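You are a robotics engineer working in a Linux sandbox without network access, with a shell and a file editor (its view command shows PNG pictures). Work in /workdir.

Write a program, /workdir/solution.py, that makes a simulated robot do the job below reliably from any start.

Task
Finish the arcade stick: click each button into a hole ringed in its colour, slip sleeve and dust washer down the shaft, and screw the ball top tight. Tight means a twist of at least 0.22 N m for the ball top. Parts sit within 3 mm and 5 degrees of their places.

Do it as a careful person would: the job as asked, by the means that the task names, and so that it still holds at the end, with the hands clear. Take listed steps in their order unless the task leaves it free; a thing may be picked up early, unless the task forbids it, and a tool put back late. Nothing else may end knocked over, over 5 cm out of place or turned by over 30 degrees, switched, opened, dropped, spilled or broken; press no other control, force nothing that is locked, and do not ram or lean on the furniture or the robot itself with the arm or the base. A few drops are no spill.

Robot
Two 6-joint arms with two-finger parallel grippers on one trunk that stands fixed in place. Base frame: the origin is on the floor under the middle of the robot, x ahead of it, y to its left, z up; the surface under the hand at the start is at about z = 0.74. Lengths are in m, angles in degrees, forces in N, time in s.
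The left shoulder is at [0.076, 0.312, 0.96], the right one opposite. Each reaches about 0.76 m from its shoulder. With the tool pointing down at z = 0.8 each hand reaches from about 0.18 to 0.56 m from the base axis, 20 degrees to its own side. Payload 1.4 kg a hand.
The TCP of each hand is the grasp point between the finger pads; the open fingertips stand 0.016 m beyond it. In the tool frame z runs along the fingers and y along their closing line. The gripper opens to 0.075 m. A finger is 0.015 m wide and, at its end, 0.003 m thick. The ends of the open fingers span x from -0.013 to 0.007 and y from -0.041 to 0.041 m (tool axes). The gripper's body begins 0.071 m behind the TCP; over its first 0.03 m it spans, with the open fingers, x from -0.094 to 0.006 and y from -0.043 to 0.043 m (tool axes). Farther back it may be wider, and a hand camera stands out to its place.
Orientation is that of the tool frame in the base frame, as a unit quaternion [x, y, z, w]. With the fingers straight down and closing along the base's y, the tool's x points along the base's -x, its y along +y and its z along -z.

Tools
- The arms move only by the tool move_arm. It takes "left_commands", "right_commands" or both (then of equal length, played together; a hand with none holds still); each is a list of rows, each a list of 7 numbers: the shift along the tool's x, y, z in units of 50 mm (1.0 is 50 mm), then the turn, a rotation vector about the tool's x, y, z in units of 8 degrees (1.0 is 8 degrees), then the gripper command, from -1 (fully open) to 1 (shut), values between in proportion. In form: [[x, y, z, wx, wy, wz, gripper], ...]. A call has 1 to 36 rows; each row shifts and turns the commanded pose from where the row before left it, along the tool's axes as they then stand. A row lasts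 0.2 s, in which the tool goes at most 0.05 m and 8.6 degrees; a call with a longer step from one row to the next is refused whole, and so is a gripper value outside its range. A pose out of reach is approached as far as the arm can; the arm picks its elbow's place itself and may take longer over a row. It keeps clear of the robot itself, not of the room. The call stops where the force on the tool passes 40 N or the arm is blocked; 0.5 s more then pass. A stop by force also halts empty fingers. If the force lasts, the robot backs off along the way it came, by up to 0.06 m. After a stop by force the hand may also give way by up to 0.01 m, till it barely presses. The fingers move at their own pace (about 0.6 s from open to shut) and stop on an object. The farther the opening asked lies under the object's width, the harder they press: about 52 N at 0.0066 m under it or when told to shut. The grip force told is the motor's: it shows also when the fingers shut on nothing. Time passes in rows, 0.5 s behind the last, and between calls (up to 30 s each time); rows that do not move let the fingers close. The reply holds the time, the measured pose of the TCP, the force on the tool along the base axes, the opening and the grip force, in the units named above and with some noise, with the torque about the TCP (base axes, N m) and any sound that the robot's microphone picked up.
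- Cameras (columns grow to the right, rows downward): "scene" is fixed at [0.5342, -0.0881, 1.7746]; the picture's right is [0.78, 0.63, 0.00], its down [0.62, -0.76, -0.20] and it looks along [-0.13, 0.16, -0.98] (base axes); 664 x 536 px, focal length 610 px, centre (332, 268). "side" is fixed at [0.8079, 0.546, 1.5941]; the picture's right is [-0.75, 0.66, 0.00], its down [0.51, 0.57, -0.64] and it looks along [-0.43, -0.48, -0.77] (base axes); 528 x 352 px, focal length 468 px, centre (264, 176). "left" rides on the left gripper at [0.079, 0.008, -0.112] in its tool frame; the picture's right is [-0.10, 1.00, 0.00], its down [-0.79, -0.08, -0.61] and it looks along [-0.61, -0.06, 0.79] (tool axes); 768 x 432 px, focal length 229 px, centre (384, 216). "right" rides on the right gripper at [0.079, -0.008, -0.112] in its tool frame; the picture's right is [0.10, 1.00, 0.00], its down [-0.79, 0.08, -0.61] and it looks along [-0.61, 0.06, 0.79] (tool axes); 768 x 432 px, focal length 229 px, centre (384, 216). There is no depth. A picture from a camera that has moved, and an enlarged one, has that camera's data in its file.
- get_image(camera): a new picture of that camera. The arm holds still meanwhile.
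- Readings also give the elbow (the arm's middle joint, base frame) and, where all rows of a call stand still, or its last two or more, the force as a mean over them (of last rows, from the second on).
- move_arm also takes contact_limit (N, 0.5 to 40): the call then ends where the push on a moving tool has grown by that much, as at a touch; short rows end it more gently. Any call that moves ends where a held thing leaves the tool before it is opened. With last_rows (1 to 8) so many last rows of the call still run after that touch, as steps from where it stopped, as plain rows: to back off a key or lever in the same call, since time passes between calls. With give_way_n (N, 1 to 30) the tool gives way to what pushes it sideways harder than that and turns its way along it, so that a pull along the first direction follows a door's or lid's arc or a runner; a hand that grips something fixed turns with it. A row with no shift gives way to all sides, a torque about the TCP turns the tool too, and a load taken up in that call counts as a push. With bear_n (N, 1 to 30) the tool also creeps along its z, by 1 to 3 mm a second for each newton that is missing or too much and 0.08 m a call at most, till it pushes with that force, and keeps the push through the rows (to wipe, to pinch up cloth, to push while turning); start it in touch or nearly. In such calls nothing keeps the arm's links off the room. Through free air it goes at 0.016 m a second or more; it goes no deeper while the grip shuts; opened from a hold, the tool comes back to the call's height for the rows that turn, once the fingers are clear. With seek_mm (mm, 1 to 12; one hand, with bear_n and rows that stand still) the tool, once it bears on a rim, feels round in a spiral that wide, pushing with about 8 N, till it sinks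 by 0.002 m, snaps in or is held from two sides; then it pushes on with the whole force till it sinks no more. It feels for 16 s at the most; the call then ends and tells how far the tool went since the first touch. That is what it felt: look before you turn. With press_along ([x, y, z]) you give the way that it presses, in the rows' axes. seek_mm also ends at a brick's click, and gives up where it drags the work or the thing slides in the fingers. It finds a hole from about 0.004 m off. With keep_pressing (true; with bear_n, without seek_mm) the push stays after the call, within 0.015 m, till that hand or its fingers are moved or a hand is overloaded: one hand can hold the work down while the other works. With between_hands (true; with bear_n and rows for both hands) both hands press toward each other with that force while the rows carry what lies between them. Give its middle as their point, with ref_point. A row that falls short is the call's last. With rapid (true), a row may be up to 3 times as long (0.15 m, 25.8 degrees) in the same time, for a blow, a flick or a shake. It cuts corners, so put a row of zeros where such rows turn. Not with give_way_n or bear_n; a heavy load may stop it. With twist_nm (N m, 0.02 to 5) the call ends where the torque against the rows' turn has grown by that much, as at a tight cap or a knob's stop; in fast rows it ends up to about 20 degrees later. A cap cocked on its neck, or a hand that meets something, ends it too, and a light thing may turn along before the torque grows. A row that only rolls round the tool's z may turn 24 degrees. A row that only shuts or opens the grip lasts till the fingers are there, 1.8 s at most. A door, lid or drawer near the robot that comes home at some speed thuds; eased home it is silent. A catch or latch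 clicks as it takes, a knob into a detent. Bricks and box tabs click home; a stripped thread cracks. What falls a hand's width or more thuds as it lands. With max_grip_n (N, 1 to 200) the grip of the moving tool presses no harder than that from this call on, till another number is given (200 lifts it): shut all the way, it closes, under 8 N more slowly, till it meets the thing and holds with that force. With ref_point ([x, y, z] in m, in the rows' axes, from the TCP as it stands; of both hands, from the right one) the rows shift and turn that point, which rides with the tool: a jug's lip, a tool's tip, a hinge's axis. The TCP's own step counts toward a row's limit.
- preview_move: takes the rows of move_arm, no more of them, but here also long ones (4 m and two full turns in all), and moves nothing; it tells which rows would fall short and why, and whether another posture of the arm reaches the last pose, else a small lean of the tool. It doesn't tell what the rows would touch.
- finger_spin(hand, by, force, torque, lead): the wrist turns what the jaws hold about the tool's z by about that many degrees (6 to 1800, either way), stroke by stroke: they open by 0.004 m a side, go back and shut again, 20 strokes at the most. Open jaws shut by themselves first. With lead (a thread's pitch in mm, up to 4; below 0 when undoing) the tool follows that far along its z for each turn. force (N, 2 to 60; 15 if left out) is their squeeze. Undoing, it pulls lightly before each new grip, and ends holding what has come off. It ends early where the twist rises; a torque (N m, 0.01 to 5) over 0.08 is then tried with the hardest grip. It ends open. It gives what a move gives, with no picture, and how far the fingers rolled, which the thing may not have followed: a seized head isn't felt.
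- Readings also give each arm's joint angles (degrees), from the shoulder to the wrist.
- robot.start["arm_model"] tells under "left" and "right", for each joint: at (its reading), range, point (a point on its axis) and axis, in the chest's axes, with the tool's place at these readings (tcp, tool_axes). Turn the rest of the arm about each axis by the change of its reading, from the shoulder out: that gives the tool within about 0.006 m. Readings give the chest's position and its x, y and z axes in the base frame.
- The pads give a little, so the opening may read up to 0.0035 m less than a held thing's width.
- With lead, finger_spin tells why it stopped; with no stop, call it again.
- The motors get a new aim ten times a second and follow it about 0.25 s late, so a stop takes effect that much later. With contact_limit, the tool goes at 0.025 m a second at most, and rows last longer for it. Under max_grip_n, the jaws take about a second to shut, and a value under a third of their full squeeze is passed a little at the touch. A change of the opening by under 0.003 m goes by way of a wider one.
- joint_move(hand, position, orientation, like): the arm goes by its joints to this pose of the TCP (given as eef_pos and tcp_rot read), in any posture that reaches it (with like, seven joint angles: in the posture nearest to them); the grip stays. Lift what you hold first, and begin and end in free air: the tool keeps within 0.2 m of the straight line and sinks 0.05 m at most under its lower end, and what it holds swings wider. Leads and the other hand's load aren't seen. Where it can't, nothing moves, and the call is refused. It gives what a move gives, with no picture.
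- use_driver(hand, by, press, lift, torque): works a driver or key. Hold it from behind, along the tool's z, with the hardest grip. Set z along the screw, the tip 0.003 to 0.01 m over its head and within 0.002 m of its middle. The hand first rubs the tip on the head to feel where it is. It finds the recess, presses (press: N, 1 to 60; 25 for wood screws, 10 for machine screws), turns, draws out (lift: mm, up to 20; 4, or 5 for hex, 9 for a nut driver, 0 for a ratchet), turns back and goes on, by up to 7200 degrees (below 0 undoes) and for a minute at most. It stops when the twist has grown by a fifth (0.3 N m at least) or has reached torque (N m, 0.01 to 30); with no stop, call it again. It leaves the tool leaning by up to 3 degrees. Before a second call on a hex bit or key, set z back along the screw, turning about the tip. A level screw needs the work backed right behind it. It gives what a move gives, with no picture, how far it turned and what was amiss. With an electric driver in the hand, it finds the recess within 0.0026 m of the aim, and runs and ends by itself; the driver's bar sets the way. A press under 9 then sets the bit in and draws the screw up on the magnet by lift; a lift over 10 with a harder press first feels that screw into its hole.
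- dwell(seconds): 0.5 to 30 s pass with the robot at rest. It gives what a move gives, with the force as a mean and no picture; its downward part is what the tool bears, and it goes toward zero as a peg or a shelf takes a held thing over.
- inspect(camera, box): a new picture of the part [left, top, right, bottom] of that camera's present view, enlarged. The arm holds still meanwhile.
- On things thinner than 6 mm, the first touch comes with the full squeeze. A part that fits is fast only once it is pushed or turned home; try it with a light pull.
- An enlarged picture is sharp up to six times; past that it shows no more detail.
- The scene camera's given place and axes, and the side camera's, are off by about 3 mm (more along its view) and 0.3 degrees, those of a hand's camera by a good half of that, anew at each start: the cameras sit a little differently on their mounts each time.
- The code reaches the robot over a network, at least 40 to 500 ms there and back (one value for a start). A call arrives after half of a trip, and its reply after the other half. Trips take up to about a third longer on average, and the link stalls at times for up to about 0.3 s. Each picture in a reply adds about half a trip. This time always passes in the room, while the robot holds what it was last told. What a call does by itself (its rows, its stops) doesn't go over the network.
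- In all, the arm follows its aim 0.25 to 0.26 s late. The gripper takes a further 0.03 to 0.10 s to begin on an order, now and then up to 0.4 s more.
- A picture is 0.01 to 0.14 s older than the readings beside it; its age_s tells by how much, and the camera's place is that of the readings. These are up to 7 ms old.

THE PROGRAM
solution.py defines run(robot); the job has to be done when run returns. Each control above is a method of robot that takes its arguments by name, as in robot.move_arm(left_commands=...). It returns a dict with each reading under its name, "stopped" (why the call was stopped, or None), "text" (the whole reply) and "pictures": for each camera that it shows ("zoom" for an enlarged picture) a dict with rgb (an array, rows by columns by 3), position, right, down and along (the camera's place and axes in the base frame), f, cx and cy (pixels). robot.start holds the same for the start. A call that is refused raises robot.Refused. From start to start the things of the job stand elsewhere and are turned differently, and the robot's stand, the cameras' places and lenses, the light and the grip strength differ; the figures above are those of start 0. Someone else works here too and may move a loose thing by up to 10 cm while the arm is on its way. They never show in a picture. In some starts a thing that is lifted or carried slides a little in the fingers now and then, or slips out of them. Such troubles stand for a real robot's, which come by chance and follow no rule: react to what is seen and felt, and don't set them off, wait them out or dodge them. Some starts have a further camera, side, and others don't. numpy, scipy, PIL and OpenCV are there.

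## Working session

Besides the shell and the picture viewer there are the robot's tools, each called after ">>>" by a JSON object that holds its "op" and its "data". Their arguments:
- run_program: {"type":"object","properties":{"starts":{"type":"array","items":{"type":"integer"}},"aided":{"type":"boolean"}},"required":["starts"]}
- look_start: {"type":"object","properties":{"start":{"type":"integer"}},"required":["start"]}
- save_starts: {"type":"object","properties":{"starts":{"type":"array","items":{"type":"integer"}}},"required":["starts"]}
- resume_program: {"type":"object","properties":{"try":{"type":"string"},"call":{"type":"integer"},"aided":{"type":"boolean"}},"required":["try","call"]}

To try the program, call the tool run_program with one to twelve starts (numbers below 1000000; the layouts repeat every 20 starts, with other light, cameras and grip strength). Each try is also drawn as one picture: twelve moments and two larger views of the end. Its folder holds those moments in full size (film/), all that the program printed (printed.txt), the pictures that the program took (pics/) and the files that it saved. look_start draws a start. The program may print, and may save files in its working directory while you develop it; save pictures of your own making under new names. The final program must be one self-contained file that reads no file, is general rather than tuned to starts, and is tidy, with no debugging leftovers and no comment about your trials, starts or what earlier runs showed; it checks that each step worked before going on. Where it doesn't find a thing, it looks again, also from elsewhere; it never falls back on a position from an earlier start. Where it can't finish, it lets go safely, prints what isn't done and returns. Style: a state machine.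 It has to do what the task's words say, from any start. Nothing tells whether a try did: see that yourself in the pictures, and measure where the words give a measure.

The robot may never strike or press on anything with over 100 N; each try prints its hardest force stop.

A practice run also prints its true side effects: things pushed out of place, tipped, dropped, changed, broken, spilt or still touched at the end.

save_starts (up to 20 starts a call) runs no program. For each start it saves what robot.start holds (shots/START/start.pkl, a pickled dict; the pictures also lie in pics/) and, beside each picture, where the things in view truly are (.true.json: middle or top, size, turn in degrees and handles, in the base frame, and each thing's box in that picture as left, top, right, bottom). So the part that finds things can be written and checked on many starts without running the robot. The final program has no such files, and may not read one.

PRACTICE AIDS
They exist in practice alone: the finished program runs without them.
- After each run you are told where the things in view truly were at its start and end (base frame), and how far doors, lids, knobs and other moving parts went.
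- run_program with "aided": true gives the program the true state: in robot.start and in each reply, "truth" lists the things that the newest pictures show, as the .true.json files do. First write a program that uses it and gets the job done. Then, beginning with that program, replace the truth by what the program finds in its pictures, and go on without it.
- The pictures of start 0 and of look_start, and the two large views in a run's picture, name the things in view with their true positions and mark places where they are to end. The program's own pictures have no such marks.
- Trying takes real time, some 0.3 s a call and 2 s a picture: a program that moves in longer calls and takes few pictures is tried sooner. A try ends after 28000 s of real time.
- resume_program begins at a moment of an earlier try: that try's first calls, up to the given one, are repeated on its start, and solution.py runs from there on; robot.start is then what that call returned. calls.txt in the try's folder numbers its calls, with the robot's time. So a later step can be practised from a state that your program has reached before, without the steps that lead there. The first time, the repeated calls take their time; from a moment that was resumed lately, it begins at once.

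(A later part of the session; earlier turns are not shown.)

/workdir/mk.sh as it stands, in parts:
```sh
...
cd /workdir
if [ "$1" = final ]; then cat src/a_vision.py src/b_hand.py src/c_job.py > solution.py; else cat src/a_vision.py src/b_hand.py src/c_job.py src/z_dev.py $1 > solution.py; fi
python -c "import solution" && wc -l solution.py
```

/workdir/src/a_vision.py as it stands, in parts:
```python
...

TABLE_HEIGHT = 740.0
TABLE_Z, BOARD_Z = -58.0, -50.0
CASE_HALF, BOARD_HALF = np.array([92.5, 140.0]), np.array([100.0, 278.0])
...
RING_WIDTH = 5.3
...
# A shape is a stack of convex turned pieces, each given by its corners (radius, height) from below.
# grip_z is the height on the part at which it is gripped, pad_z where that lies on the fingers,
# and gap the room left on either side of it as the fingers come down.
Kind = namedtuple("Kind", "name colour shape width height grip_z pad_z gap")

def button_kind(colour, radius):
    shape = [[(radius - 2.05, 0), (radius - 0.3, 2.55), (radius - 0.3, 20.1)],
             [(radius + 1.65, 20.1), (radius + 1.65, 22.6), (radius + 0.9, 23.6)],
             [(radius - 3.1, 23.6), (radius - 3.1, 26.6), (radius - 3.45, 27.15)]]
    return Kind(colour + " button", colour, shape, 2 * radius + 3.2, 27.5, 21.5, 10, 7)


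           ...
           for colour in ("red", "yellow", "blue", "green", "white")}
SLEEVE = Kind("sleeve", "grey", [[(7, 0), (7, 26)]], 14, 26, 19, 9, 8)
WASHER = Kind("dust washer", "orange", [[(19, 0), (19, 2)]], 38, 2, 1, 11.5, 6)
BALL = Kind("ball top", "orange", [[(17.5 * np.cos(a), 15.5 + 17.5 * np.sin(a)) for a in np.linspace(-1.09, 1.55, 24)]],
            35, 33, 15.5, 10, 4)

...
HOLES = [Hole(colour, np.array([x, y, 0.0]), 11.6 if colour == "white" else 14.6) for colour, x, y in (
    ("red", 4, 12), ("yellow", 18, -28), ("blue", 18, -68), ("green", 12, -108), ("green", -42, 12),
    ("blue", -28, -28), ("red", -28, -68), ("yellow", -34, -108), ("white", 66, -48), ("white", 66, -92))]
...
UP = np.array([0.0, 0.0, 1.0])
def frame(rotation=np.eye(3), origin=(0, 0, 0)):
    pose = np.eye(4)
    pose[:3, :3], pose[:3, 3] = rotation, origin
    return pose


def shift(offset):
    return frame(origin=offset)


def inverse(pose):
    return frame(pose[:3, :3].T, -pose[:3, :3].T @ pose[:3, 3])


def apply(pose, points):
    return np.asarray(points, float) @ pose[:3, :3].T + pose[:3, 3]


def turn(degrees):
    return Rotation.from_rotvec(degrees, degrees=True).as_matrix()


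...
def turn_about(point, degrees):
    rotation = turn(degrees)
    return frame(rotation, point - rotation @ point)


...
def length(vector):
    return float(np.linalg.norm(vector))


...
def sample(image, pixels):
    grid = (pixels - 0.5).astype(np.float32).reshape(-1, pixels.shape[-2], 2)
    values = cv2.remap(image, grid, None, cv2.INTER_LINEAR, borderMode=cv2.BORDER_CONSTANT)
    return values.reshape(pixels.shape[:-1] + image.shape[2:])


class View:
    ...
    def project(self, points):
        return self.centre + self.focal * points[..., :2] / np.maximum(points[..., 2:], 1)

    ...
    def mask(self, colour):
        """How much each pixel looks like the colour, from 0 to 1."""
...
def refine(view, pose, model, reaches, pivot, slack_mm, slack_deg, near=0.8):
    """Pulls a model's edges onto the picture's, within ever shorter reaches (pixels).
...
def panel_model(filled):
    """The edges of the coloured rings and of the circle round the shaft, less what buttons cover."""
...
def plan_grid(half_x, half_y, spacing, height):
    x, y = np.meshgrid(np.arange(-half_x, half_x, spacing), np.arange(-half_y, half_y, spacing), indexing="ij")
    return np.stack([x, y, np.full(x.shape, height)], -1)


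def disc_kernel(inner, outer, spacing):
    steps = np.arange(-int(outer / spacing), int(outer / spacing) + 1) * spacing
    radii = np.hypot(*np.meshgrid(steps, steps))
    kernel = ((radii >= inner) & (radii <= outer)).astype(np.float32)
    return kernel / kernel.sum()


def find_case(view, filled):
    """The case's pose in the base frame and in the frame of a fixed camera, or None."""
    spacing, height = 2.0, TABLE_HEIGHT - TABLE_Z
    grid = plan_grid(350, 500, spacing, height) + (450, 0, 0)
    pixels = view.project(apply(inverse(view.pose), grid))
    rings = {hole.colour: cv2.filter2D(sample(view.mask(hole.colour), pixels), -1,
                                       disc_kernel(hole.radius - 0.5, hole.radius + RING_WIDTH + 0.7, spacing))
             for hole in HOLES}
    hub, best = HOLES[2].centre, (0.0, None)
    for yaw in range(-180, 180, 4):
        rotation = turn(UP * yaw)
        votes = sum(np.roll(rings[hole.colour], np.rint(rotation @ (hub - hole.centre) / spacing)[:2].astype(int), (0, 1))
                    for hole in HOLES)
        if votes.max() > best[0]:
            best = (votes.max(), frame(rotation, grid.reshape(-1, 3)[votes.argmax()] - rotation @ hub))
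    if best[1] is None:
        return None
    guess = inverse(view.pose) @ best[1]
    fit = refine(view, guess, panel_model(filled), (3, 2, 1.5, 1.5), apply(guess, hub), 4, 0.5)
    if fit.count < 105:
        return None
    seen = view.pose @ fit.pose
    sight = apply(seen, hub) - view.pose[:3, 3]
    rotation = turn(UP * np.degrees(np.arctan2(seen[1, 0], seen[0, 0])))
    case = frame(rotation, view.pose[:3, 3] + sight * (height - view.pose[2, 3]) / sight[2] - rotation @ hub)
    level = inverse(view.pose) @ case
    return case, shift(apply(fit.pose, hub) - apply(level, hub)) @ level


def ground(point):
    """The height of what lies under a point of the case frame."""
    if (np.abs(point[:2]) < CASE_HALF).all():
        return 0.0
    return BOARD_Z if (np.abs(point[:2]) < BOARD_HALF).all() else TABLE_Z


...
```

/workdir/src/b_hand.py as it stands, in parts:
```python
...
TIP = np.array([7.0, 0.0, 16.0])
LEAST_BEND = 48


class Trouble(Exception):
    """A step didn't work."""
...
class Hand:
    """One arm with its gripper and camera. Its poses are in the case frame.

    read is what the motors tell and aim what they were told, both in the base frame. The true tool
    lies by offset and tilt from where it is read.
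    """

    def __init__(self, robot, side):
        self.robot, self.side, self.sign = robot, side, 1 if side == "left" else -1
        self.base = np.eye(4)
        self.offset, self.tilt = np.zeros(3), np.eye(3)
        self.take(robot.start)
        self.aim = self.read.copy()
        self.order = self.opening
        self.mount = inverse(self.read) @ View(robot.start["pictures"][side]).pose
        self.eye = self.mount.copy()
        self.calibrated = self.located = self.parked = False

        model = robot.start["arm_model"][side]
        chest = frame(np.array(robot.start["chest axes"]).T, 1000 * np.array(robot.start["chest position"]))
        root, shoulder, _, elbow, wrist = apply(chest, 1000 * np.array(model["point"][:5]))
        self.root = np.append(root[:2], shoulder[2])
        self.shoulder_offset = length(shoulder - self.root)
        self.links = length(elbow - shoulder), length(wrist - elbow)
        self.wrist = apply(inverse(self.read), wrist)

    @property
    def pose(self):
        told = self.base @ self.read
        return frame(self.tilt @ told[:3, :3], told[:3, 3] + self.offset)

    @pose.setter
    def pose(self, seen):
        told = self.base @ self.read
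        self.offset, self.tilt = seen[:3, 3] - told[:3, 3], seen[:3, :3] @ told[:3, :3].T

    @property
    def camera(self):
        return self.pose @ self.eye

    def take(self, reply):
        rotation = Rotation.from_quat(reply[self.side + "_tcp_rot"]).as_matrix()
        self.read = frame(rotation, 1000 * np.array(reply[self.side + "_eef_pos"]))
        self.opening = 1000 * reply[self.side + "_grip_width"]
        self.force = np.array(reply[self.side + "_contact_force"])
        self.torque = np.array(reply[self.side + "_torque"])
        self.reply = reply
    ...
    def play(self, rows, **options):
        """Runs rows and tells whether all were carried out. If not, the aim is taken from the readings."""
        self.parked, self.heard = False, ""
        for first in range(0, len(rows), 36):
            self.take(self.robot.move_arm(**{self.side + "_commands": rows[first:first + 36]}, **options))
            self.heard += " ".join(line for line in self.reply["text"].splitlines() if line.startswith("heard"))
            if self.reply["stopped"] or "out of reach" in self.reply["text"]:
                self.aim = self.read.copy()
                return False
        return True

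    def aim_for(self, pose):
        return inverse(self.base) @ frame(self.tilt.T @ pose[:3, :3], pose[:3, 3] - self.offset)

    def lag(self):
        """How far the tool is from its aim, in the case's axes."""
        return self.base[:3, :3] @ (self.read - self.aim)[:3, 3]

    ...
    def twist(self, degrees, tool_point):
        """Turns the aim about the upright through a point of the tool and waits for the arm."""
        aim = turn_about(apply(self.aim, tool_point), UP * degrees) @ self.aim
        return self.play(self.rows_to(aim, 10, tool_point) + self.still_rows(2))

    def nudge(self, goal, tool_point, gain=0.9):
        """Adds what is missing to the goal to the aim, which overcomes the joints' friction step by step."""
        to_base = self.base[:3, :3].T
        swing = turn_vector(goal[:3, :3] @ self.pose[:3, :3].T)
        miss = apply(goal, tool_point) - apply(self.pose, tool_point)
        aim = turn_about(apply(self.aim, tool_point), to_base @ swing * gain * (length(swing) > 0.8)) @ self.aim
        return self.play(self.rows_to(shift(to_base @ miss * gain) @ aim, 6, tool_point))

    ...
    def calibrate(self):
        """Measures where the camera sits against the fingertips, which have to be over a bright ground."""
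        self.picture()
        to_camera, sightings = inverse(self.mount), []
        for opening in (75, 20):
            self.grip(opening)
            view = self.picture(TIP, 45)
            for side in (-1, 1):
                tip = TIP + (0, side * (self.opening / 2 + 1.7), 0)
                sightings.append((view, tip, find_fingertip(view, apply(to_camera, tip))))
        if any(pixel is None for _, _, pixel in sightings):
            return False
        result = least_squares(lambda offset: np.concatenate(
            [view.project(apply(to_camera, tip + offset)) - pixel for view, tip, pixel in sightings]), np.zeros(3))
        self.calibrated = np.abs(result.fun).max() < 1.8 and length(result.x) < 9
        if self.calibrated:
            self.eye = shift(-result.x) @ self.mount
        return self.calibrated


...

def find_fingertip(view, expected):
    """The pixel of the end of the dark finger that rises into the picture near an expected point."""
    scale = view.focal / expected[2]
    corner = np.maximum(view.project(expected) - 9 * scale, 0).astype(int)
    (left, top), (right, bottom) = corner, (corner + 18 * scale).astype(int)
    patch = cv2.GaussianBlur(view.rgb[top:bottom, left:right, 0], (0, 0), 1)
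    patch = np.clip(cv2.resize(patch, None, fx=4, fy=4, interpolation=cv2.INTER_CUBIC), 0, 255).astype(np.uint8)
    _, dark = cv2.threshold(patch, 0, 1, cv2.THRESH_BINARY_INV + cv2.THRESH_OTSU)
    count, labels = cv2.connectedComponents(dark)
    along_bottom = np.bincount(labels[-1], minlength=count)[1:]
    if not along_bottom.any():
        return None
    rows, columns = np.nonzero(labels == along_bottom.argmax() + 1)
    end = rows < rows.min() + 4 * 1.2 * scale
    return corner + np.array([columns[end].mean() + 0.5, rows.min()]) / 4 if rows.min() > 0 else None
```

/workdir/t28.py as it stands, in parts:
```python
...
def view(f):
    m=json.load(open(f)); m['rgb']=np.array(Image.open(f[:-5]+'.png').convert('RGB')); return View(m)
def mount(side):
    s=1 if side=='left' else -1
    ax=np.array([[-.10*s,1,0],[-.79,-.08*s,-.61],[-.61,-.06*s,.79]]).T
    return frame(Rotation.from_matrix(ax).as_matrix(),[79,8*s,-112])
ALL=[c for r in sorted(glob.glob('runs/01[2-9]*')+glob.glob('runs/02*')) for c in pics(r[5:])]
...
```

```bash
cd /workdir && awk '/== .* line_up ball/{f=1} /== .* screw/{f=0} f' runs/015_start40/printed.txt | grep -E '==|FOOT|lag' | cut -c1-120 | tail -42; for s in 46 50; do awk '/== .* insert sleeve/{f=1} /== .* line_up/{f=0} /== .* let_down/{f=0} f' runs/015_start$s/printed.txt | grep -E '==|FOOT|lag' | cut -c1-120; done; for s in 40 41 42 43 44 45 46 47 48 49 50 51; do awk '/== .* hook/{f=1} /== .* let_down/{f=0} f' runs/015_start$s/printed.txt | grep -oE 'FOOT\([^)]*\)' | tr -d '\n'; echo; done
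```

```text
  #425 456s l at(-4.3 84.2 57.2) lag(-0.4 -0.3 1.3) 0.5 F(-0.8 0.0 1.6) Tz 0.00 w 34.0 elb 65  
    #426 pnp 231 1.00 jump(0.1 -0.1 0.3) 0.0 FOOT(2.7 -1.5 33.8)(-0.4 0.3)
  #427 457s l at(-4.4 84.5 57.5) lag(2.1 -1.4 4.6) 1.2 F(2.0 -0.5 3.6) Tz 0.00 w 34.0 elb 67  
    #428 pnp 231 1.00 jump(-0.1 -0.2 0.5) 0.0 FOOT(2.7 -1.5 33.9)(-1.0 0.6)
  #429 459s l at(-4.7 84.1 57.8) lag(4.1 -2.9 7.9) 2.3 F(2.9 -1.0 3.9) Tz -0.04 w 34.0 elb 67  
    #430 pnp 230 1.00 jump(0.1 -0.2 0.0) 0.1 FOOT(2.6 -1.5 33.9)(-1.1 0.5)
== #430 back_off ball top left (-6.0 85.0) lean 10 swing -80 tries 0
  #431 461s l at(-9.4 85.6 65.0) lag(-2.5 0.2 -5.4) 0.5 F(2.2 -1.4 -1.0) Tz -0.02 w 34.0 elb 65  
== #432 line_up ball top left (-6.0 85.0) lean 10 swing -80 tries 1
    #433 pnp 226 1.00 jump(-0.3 0.2 -0.8) 0.1 FOOT(-3.0 1.0 39.9)(0.5 -0.2)
  #434 463s l at(-7.1 85.1 65.3) lag(-2.6 0.3 -1.3) 0.4 F(-3.0 2.2 0.1) Tz -0.01 w 34.0 elb 64  
    #435 pnp 229 1.00 jump(-0.0 -0.3 -0.0) 0.1 FOOT(-0.1 -0.3 41.4)(0.1 0.0)
  #436 464s l at(-5.7 84.7 62.0) lag(-1.4 -0.0 -0.1) 0.5 F(-0.4 -0.1 0.7) Tz -0.01 w 34.0 elb 64  
    #437 pnp 231 1.00 jump(0.0 -0.3 0.0) 0.1 FOOT(0.9 -0.8 38.2)(0.1 0.0)
  #438 466s l at(-5.5 84.1 61.5) lag(-0.4 -1.1 0.9) 0.5 F(0.6 -0.4 0.3) Tz 0.01 w 34.0 elb 64  
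    #439 pnp 230 1.00 jump(0.2 0.0 0.2) 0.0 FOOT(1.2 -1.0 37.8)(-0.0 0.1)
  #440 467s l at(-7.2 85.4 58.2) lag(-1.1 -0.7 -1.4) 0.5 F(3.5 -1.7 -0.4) Tz 0.01 w 34.0 elb 65  
    #441 pnp 224 1.00 jump(-0.3 -0.1 -0.2) 0.0 FOOT(-0.9 0.0 34.0)(0.3 -0.1)
  #442 469s l at(-7.8 85.6 58.3) lag(-2.2 -0.3 -3.4) 0.6 F(-0.5 -0.7 -0.6) Tz 0.02 w 34.0 elb 65  
    #443 pnp 222 1.00 jump(0.1 -0.3 -0.2) 0.0 FOOT(-1.3 0.2 34.4)(0.4 -0.1)
  #444 470s l at(-6.3 85.1 61.5) lag(-2.0 -0.4 -2.0) 0.5 F(-2.5 0.9 0.2) Tz -0.02 w 34.0 elb 64  
    #445 pnp 229 1.00 jump(-0.4 0.2 0.1) 0.0 FOOT(0.2 -0.4 37.6)(0.2 -0.0)
== #446 insert ball top left (-6.0 85.0) lean 10 swing -80 tries 1
  #447 473s l at(-4.3 84.7 57.9) lag(0.6 -1.4 1.4) 0.8 F(5.7 -1.8 1.8) Tz 0.00 w 34.0 elb 65  
    #448 pnp 231 1.00 jump(0.5 -0.5 0.3) 0.0 FOOT(2.7 -1.5 33.8)(-0.5 0.3)
  #449 474s l at(-4.4 84.0 57.7) lag(2.8 -3.1 4.3) 1.4 F(3.4 -1.6 2.0) Tz 0.02 w 34.0 elb 67  
    #450 pnp 230 1.00 jump(0.0 0.4 0.5) 0.0 FOOT(2.7 -1.4 33.9)(-1.2 0.6)
  #451 476s l at(-4.1 85.0 58.3) lag(5.2 -3.7 7.8) 2.3 F(1.0 -0.9 2.2) Tz 0.00 w 34.0 elb 66  
    #452 pnp 231 1.00 jump(-0.3 -0.5 -0.2) 0.1 FOOT(2.6 -1.4 33.9)(-0.8 0.4)
== #452 back_off ball top left (-6.0 85.0) lean 10 swing -80 tries 1
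  #453 478s l at(-9.9 86.0 64.9) lag(-3.0 0.5 -5.4) 0.6 F(-1.3 1.2 -1.4) Tz -0.01 w 34.0 elb 65  
== #454 line_up ball top left (-6.0 85.0) lean 10 swing -80 tries 2
    #455 pnp 223 1.00 jump(0.0 0.5 -1.0) 0.1 FOOT(-3.0 1.3 39.9)(0.7 -0.3)
  #456 480s l at(-5.4 84.0 67.0) lag(-1.2 -0.9 0.7) 0.2 F(2.2 -1.1 0.3) Tz -0.03 w 34.0 elb 63  
    #457 pnp 234 1.00 jump(0.1 -0.0 0.6) 0.0 FOOT(1.8 -0.9 43.3)(-0.1 0.1)
  #458 481s l at(-6.0 85.8 59.6) lag(-0.3 0.1 -1.2) 0.3 F(5.1 -3.0 -1.1) Tz 0.00 w 34.0 elb 65  
    #459 pnp 226 1.00 jump(-0.0 -0.3 -0.2) 0.1 FOOT(-0.4 0.1 34.0)(0.0 -0.0)
== #460 insert ball top left (-6.0 85.0) lean 10 swing -80 tries 2
  #461 483s l at(-5.7 84.6 57.3) lag(-0.4 -0.6 0.2) 0.4 F(1.0 -0.5 -0.2) Tz 0.02 w 34.0 elb 66  
    #462 pnp 226 1.00 jump(-0.2 0.2 0.4) 0.0 FOOT(0.9 -0.5 33.5)(-0.2 0.1)
  #463 485s l at(-7.3 84.4 55.6) lag(-0.8 -1.5 1.2) 0.6 F(7.4 -2.9 1.8) Tz 0.00 w 34.0 elb 66  
    #464 pnp 226 1.00 jump(0.4 0.5 -0.1) 0.1 FOOT(0.1 -0.1 31.2)(-0.1 0.4)
== #422 insert sleeve left (-6.0 85.0) lean 10 swing 20 tries 0
  #423 391s l at(-6.0 84.4 51.0) lag(-1.3 -0.0 1.5) 0.3 F(-0.3 1.4 0.5) Tz -0.02 w 13.0 elb 100  
    #424 pnp 212 1.00 jump(-0.6 -1.1 0.3) 0.1 FOOT(-2.2 -0.8 28.3)(0.3 0.0)
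  #425 392s l at(-5.8 83.6 49.8) lag(-2.8 -0.5 9.9) 0.3 F(-0.7 0.3 6.4) Tz 0.03 w 13.0 elb 100  
    #426 pnp 210 1.00 jump(-0.4 -0.1 0.9) 0.1 FOOT(-2.0 -0.9 27.2)(0.3 -0.0)
== #426 back_off sleeve left (-6.0 85.0) lean 10 swing 20 tries 0
  #427 394s l at(-5.7 82.6 67.7) lag(-1.2 -1.2 -2.4) 0.6 F(-0.6 0.1 -1.8) Tz 0.01 w 13.0 elb 97  
== #436 insert sleeve left (-6.0 85.0) lean 10 swing 20 tries 1
  #437 400s l at(-3.2 83.9 56.1) lag(-0.2 -1.8 4.3) 0.3 F(0.3 -0.5 1.4) Tz 0.01 w 13.0 elb 99  
    #438 pnp 220 1.00 jump(0.4 0.2 -0.1) 0.1 FOOT(1.6 -0.3 32.8)(-0.3 0.4)
  #439 401s l at(-4.2 84.6 45.5) lag(-0.1 -1.6 3.8) 0.3 F(0.9 0.5 0.0) Tz 0.00 w 13.0 elb 101  
    #440 pnp 214 1.00 jump(-0.1 0.2 0.2) 0.0 FOOT(-0.0 0.7 22.5)(-0.1 0.3)
  #441 403s l at(-4.9 84.6 35.7) lag(-0.7 -1.1 3.3) 0.4 F(-0.4 -0.1 0.8) Tz 0.02 w 13.0 elb 101  
    #442 pnp 204 1.00 jump(0.1 0.2 0.1) 0.1 FOOT(-0.4 0.9 12.4)(0.1 0.2)
== #389 insert sleeve left (-6.0 85.0) lean 10 swing 10 tries 0
  #390 349s l at(-4.7 83.8 57.7) lag(0.6 -1.3 -0.1) 0.3 F(-4.5 1.8 -0.9) Tz -0.05 w 12.9 elb 85  
    #391 pnp 238 1.00 jump(0.2 0.1 0.2) 0.0 FOOT(0.2 -0.7 31.1)(0.1 0.2)
  #392 350s l at(-3.5 83.7 53.4) lag(1.8 -2.2 5.5) 0.3 F(2.1 -1.4 4.0) Tz 0.00 w 12.9 elb 85  
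    #393 pnp 236 1.00 jump(-0.2 -0.4 0.0) 0.1 FOOT(1.0 -0.9 26.6)(0.1 0.2)
  #394 352s l at(-4.0 83.2 52.9) lag(2.6 -3.3 14.9) 0.8 F(1.4 -1.2 10.1) Tz 0.00 w 12.9 elb 86  
    #395 pnp 234 1.00 jump(-0.0 0.2 0.3) 0.1 FOOT(1.0 -0.9 26.6)(-0.3 0.5)
== #395 back_off sleeve left (-6.0 85.0) lean 10 swing 10 tries 0
  #396 354s l at(-5.8 84.7 67.2) lag(-0.9 0.2 -6.1) 0.6 F(0.2 -0.4 -0.4) Tz 0.04 w 12.9 elb 83  
== #419 insert sleeve left (-6.0 85.0) lean 10 swing 10 tries 1
  #420 368s l at(-2.2 83.5 61.6) lag(1.4 -2.7 1.3) 0.5 F(1.3 -0.1 0.3) Tz 0.00 w 12.9 elb 84  
    #421 pnp 243 1.00 jump(-0.5 -0.5 0.4) 0.1 FOOT(2.1 -1.4 35.3)(-0.4 0.4)
  #422 369s l at(-5.8 84.0 51.1) lag(0.3 -3.1 0.4) 0.5 F(0.6 -0.5 0.7) Tz -0.06 w 12.9 elb 86  
    #423 pnp 230 1.00 jump(0.2 -0.2 0.0) 0.1 FOOT(-0.5 0.2 24.4)(-0.4 0.4)
  #424 370s l at(-5.1 84.7 42.1) lag(0.4 -2.1 1.3) 0.3 F(-0.6 0.0 0.6) Tz 0.01 w 12.9 elb 87  
    #425 pnp 229 1.00 jump(-0.4 -0.3 -0.1) 0.1 FOOT(-0.6 0.3 15.4)(-0.1 0.2)
FOOT(-1.8 -0.0 27.4)FOOT(-2.2 0.2 24.8)FOOT(0.0 -0.7 23.0)FOOT(0.5 -0.8 20.9)FOOT(1.2 -0.5 10.9)FOOT(1.1 -0.5 10.3)
FOOT(-3.8 1.6 25.3)FOOT(-3.1 1.3 24.9)FOOT(-1.6 0.5 24.6)FOOT(0.6 -0.7 23.3)FOOT(0.9 -0.8 20.3)FOOT(1.3 -0.6 11.4)FOOT(1.4 -0.7 10.2)
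FOOT(-2.4 1.1 24.8)FOOT(-2.1 0.8 24.9)FOOT(-0.3 -0.3 23.0)FOOT(0.3 -0.7 19.9)FOOT(1.2 -0.5 11.7)FOOT(1.2 -0.5 9.4)
FOOT(-3.8 1.0 25.0)FOOT(-3.6 1.3 25.0)FOOT(-2.0 0.9 24.5)FOOT(-0.5 0.4 21.2)FOOT(0.2 0.4 15.8)FOOT(1.4 -0.2 10.2)
FOOT(-2.3 1.6 26.3)FOOT(-2.2 1.5 24.8)FOOT(-0.9 0.7 24.7)FOOT(-0.1 0.1 21.8)FOOT(0.8 -1.2 16.2)FOOT(0.6 -1.1 9.1)
FOOT(-2.5 2.2 25.9)FOOT(-2.0 2.0 25.4)FOOT(-0.3 1.2 25.1)FOOT(1.3 0.4 22.1)FOOT(1.2 -1.0 18.9)FOOT(1.2 -1.0 9.7)
FOOT(-3.5 2.3 26.1)FOOT(-2.4 2.5 25.2)FOOT(-0.7 1.4 24.8)FOOT(0.9 0.3 22.3)FOOT(1.0 -0.1 19.5)FOOT(0.6 0.2 9.7)
FOOT(-3.2 2.0 24.8)FOOT(-2.8 2.2 24.7)FOOT(-1.8 1.6 24.7)FOOT(-0.5 0.7 24.4)FOOT(-0.3 0.7 16.5)FOOT(1.2 -0.4 6.4)
FOOT(-2.9 1.7 25.0)FOOT(-1.6 1.0 25.0)FOOT(0.2 0.1 23.6)FOOT(0.5 -0.0 20.2)FOOT(0.9 -0.1 13.1)FOOT(1.5 -0.3 10.2)
FOOT(-3.2 1.7 24.7)FOOT(-3.1 1.7 24.7)FOOT(-2.1 1.1 24.6)FOOT(-0.4 0.2 23.2)FOOT(0.2 0.1 19.5)FOOT(1.0 -1.0 14.6)FOOT(1.2 -0.6 9.2)
FOOT(-2.9 2.5 24.8)FOOT(-3.0 2.0 24.8)FOOT(-2.1 1.4 24.8)FOOT(-0.0 0.1 23.9)FOOT(0.6 -0.4 20.1)FOOT(1.3 -0.8 12.3)FOOT(1.4 -0.8 9.7)
FOOT(-4.1 0.3 25.8)FOOT(-4.0 0.2 25.8)FOOT(-2.4 -0.8 26.1)FOOT(-0.2 -0.1 24.5)FOOT(0.8 -0.6 21.8)FOOT(1.4 -0.2 20.8)FOOT(1.5 0.5 13.5)FOOT(0.4 0.5 7.1)
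```

```bash
cd /workdir && cp -r src src_bak3 && python - <<'EOF'
def rep(a,b,n=1):
    global s
    assert s.count(a)==n,(a,s.count(a))
    s=s.replace(a,b)
p='src/a_vision.py'; s=open(p).read()
rep('''# grip_z is the height on the part at which it is gripped, pad_z where that lies on the fingers,
# and gap the room left on either side of it as the fingers come down.
Kind = namedtuple("Kind", "name colour shape width height grip_z pad_z gap")''','''# grip_z is the height on the part at which it is gripped, pad where that lies in the tool's frame,
# and gap the room left on either side of it as the fingers come down.
Kind = namedtuple("Kind", "name colour shape width height grip_z pad gap")''')
rep('27.5, 21.5, 10, 7)','27.5, 21.5, (1, 0, 10), 7)')
rep('14, 26, 19, 9, 8)','14, 26, 19, (1, 0, 9), 8)')
rep('38, 2, 1, 11.5, 6)','38, 2, 1, (1, 0, 11.5), 6)')
rep('35, 33, 15.5, 10, 4)','35, 33, 15.5, (-1, 0, 7), 4)')
rep('TABLE_HEIGHT = 740.0\n','PANEL_HEIGHT = 798.0\n')
old=s[s.index('def find_case(view, filled):'):s.index('def ground(point):')]
rep(old,'''def vote_case(view):
    """A rough pose of the case in the base frame: that at which the most rings show in their colours."""
    spacing, hub = 2.0, HOLES[2].centre
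    grid = plan_grid(350, 500, spacing, PANEL_HEIGHT) + (450, 0, 0)
    pixels = view.project(apply(inverse(view.pose), grid))
    rings = {hole.colour: cv2.filter2D(sample(view.mask(hole.colour), pixels), -1,
                                       disc_kernel(hole.radius - 0.5, hole.radius + RING_WIDTH + 0.7, spacing))
             for hole in HOLES}

    def best_at(rotation):
        votes = sum(np.roll(rings[hole.colour], np.rint(rotation @ (hub - hole.centre) / spacing)[:2].astype(int), (0, 1))
                    for hole in HOLES)
        return votes.max(), frame(rotation, grid.reshape(-1, 3)[votes.argmax()] - rotation @ hub)
    return max((best_at(turn(UP * yaw)) for yaw in range(-180, 180, 4)), key=lambda best: best[0])[1]


def find_case(view, filled):
    """The case's pose in the base frame and in the frame of a fixed camera, or None."""
    hub, guess = HOLES[2].centre, inverse(view.pose) @ vote_case(view)
    fit = refine(view, guess, panel_model(filled), (3, 2, 1.5, 1.5), apply(guess, hub), 4, 0.5)
    if fit.count < 105 or fit.share < 0.4:
        return None
    seen = view.pose @ fit.pose
    sight = apply(seen, hub) - view.pose[:3, 3]
    rotation = turn(UP * np.degrees(np.arctan2(seen[1, 0], seen[0, 0])))
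    case = frame(rotation, view.pose[:3, 3] + sight * (PANEL_HEIGHT - view.pose[2, 3]) / sight[2] - rotation @ hub)
    level = inverse(view.pose) @ case
    return case, shift(apply(fit.pose, hub) - apply(level, hub)) @ level


''')
open(p,'w').write(s)

p='src/b_hand.py'; s=open(p).read()
rep('''    read is what the motors tell and aim what they were told, both in the base frame. The true tool
    lies by offset and tilt from where it is read.
''','''    read is what the motors tell and aim what they were told, both in the base frame. The true tool
    lies off the reading by offset and tilt, and by skew, which turns with the wrist.
''')
rep('''        self.base = np.eye(4)
        self.offset, self.tilt = np.zeros(3), np.eye(3)
''','''        self.base = np.eye(4)
        self.offset, self.tilt, self.skew = np.zeros(3), np.eye(3), np.zeros(3)
''')
old=s[s.index('    @property\n    def pose(self):'):s.index('    @property\n    def camera')]
rep(old,'''    @property
    def told(self):
        return self.base @ self.read @ shift(self.skew)

    @property
    def pose(self):
        return frame(self.tilt @ self.told[:3, :3], self.told[:3, 3] + self.offset)

    @pose.setter
    def pose(self, seen):
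        self.offset, self.tilt = seen[:3, 3] - self.told[:3, 3], seen[:3, :3] @ self.told[:3, :3].T

''')
rep('''        return inverse(self.base) @ frame(self.tilt.T @ pose[:3, :3], pose[:3, 3] - self.offset)
''','''        return inverse(self.base) @ frame(self.tilt.T @ pose[:3, :3], pose[:3, 3] - self.offset) @ shift(-self.skew)
''')
rep('''        aim = turn_about(apply(self.aim, tool_point), UP * degrees) @ self.aim
''','''        aim = turn_about(apply(self.aim, tool_point + self.skew), UP * degrees) @ self.aim
''')
rep('''        to_base = self.base[:3, :3].T
''','''        if length(self.lag()) > MOST_LAG:
            raise Trouble("something holds the hand up")
        to_base = self.base[:3, :3].T
''')
rep('LEAST_BEND = 48\n','LEAST_BEND = 48\nMOST_LAG = 14\n')
rep('''        self.parked, self.heard = False, ""''','''        self.parked, self.heard = False, ""''')
rep('''        self.calibrated = self.located = self.parked = False
''','''        self.calibrated = self.located = self.parked = False
        self.heard, self.wide = "", None
''')
rep('np.abs(result.fun).max() < 1.8 and length(result.x) < 9','np.abs(result.fun).max() < 1.6 and length(result.x) < 12')
old=s[s.index('def find_fingertip'):]
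rep(old,'''def find_fingertip(view, expected):
    """The pixel of the end of the dark finger that rises into the picture, before wood, near an expected point."""
    scale = view.focal / expected[2]
    pixel = view.project(expected) + (0, 4 * scale)
    for reach in (12, 6):
        corner = np.maximum(pixel - reach * scale, 0).astype(int)
        (left, top), (right, bottom) = corner, (corner + 2 * reach * scale).astype(int)
        patch = cv2.GaussianBlur(view.rgb[top:bottom, left:right] @ np.float32([1, 0, -0.4]), (0, 0), 1)
        patch = np.clip(cv2.resize(patch, None, fx=4, fy=4, interpolation=cv2.INTER_CUBIC), 0, 255).astype(np.uint8)
        count, labels = cv2.connectedComponents(cv2.threshold(patch, 0, 1, cv2.THRESH_BINARY_INV + cv2.THRESH_OTSU)[1])
        along_bottom = np.bincount(labels[-1], minlength=count)
        along_bottom[0] = 0
        rows, columns = np.nonzero(labels == along_bottom.argmax())
        if not along_bottom.any() or rows.min() == 0:
            return None
        end = rows < rows.min() + 4 * 1.2 * scale
        pixel = corner + np.array([columns[end].mean() + 0.5, rows.min()]) / 4
    return pixel
''')
open(p,'w').write(s)
EOF
cat > t29.py <<'EOF'
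from t28 import *
exec(open('src_bak3/b_hand.py').read().split('def find_fingertip')[1].join(['def old_tip','']))
for run,side,ok,ent in ALL:
    out=[]
    for fn in(old_tip,find_fingertip):
        S=[]
        for f,w in ent:
            v=view(f)
            for s in(-1,1):
                tip=TIP+(0,s*(w/2+1.7),0); S.append((v,tip,fn(v,apply(inverse(mount(side)),tip))))
        if any(x[2] is None for x in S): r=None
        else: r=least_squares(lambda o: np.concatenate([v.project(apply(inverse(mount(side)),t+o))-p for v,t,p in S]),np.zeros(3))
        out.append(r)
    a,b=out
    if ok=='True' or (b and abs(b.fun).max()<1.6): print(run[-2:],side[0],ok[0],b and '%.1f'%abs(b.fun).max(),b and ((b.x-a.x).round(1) if ok=='True' else b.x.round(1)),end=' | ')
EOF
python t29.py
```

```text
20 r T 0.3 [ 0.  0. -0.] | 20 l T 0.4 [ 0.  0. -0.] | 21 l F 0.4 [ 2.2  0.4 -2.5] | 21 l T 0.3 [ 0.  0. -0.] | 21 r T 0.9 [-0.  0.  0.] | 22 r T 1.0 [ 0. -0. -0.] | 22 l F 1.2 [ 0.9  2.1 -0.4] | 22 l T 0.5 [ 0.  0. -0.] | 23 l T 0.6 [ 0.   0.  -0.1] | 23 r T 1.0 [ 0. -0. -0.] | 22 l F 0.6 [ 1.   2.2 -0.5] | 22 l T 0.4 [ 0.  0. -0.] | 25 l T 0.6 [ 0.  0. -0.] | 29 l T 0.4 [ 0.1  0.  -0.1] | 35 l T 0.8 [ 0.  0. -0.] | 22 l F 0.4 [ 1.   2.2 -0.6] | 22 l T 0.4 [ 0.  0. -0.] | 25 l F 1.0 [-0.7  1.2 -1. ] | 25 l T 0.7 [ 0.  0. -0.] | 29 l T 0.3 [-0.  0. -0.] | 35 l T 0.4 [ 0.  0. -0.] | 40 l T 0.7 [ 0.  0. -0.] | 40 r T 0.5 [ 0.  0. -0.] | 41 l T 0.4 [ 0.  0. -0.] | 41 r T 0.4 [ 0.  0. -0.] | 42 r T 0.8 [ 0. -0. -0.] | 42 l F 0.8 [ 1.6  1.2 -2.8] | 42 l T 0.8 [-0.  0. -0.] | 43 l T 0.4 [ 0.  0. -0.] | 43 r T 0.6 [ 0.  0. -0.] | 44 l T 0.4 [-0.  0. -0.] | 44 r T 0.4 [-0.  0. -0.] | 45 r T 0.6 [-0.  0. -0.] | 45 l F 0.6 [-1.4  2.4 -2.7] | 45 l T 0.7 [ 0.  0. -0.] | 46 l T 1.3 [ 0.1  0.  -0.2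] | 46 r T None None | 47 l F 0.5 [-1.4 -0.7  2.7] | 47 l T 0.6 [-0.  0. -0.] | 47 r T 0.4 [ 0.   0.  -0.1] | 48 l T 0.6 [ 0.  0. -0.] | 48 r T 0.6 [-0.  0. -0.] | 49 r T 0.6 [-0.  0. -0.] | 49 l T 0.3 [0. 0. 0.] | 50 r T 0.4 [ 0.  0. -0.] | 50 l F 0.6 [-5.3  1.5  4.8] | 50 l T 0.6 [-0.  0.  0.] | 51 r T 0.6 [-0.  0. -0.] | 51 l F 0.5 [ 1.4  1.3 -1.1] | 51 l T 1.1 [ 0.  0. -0.] | 
```

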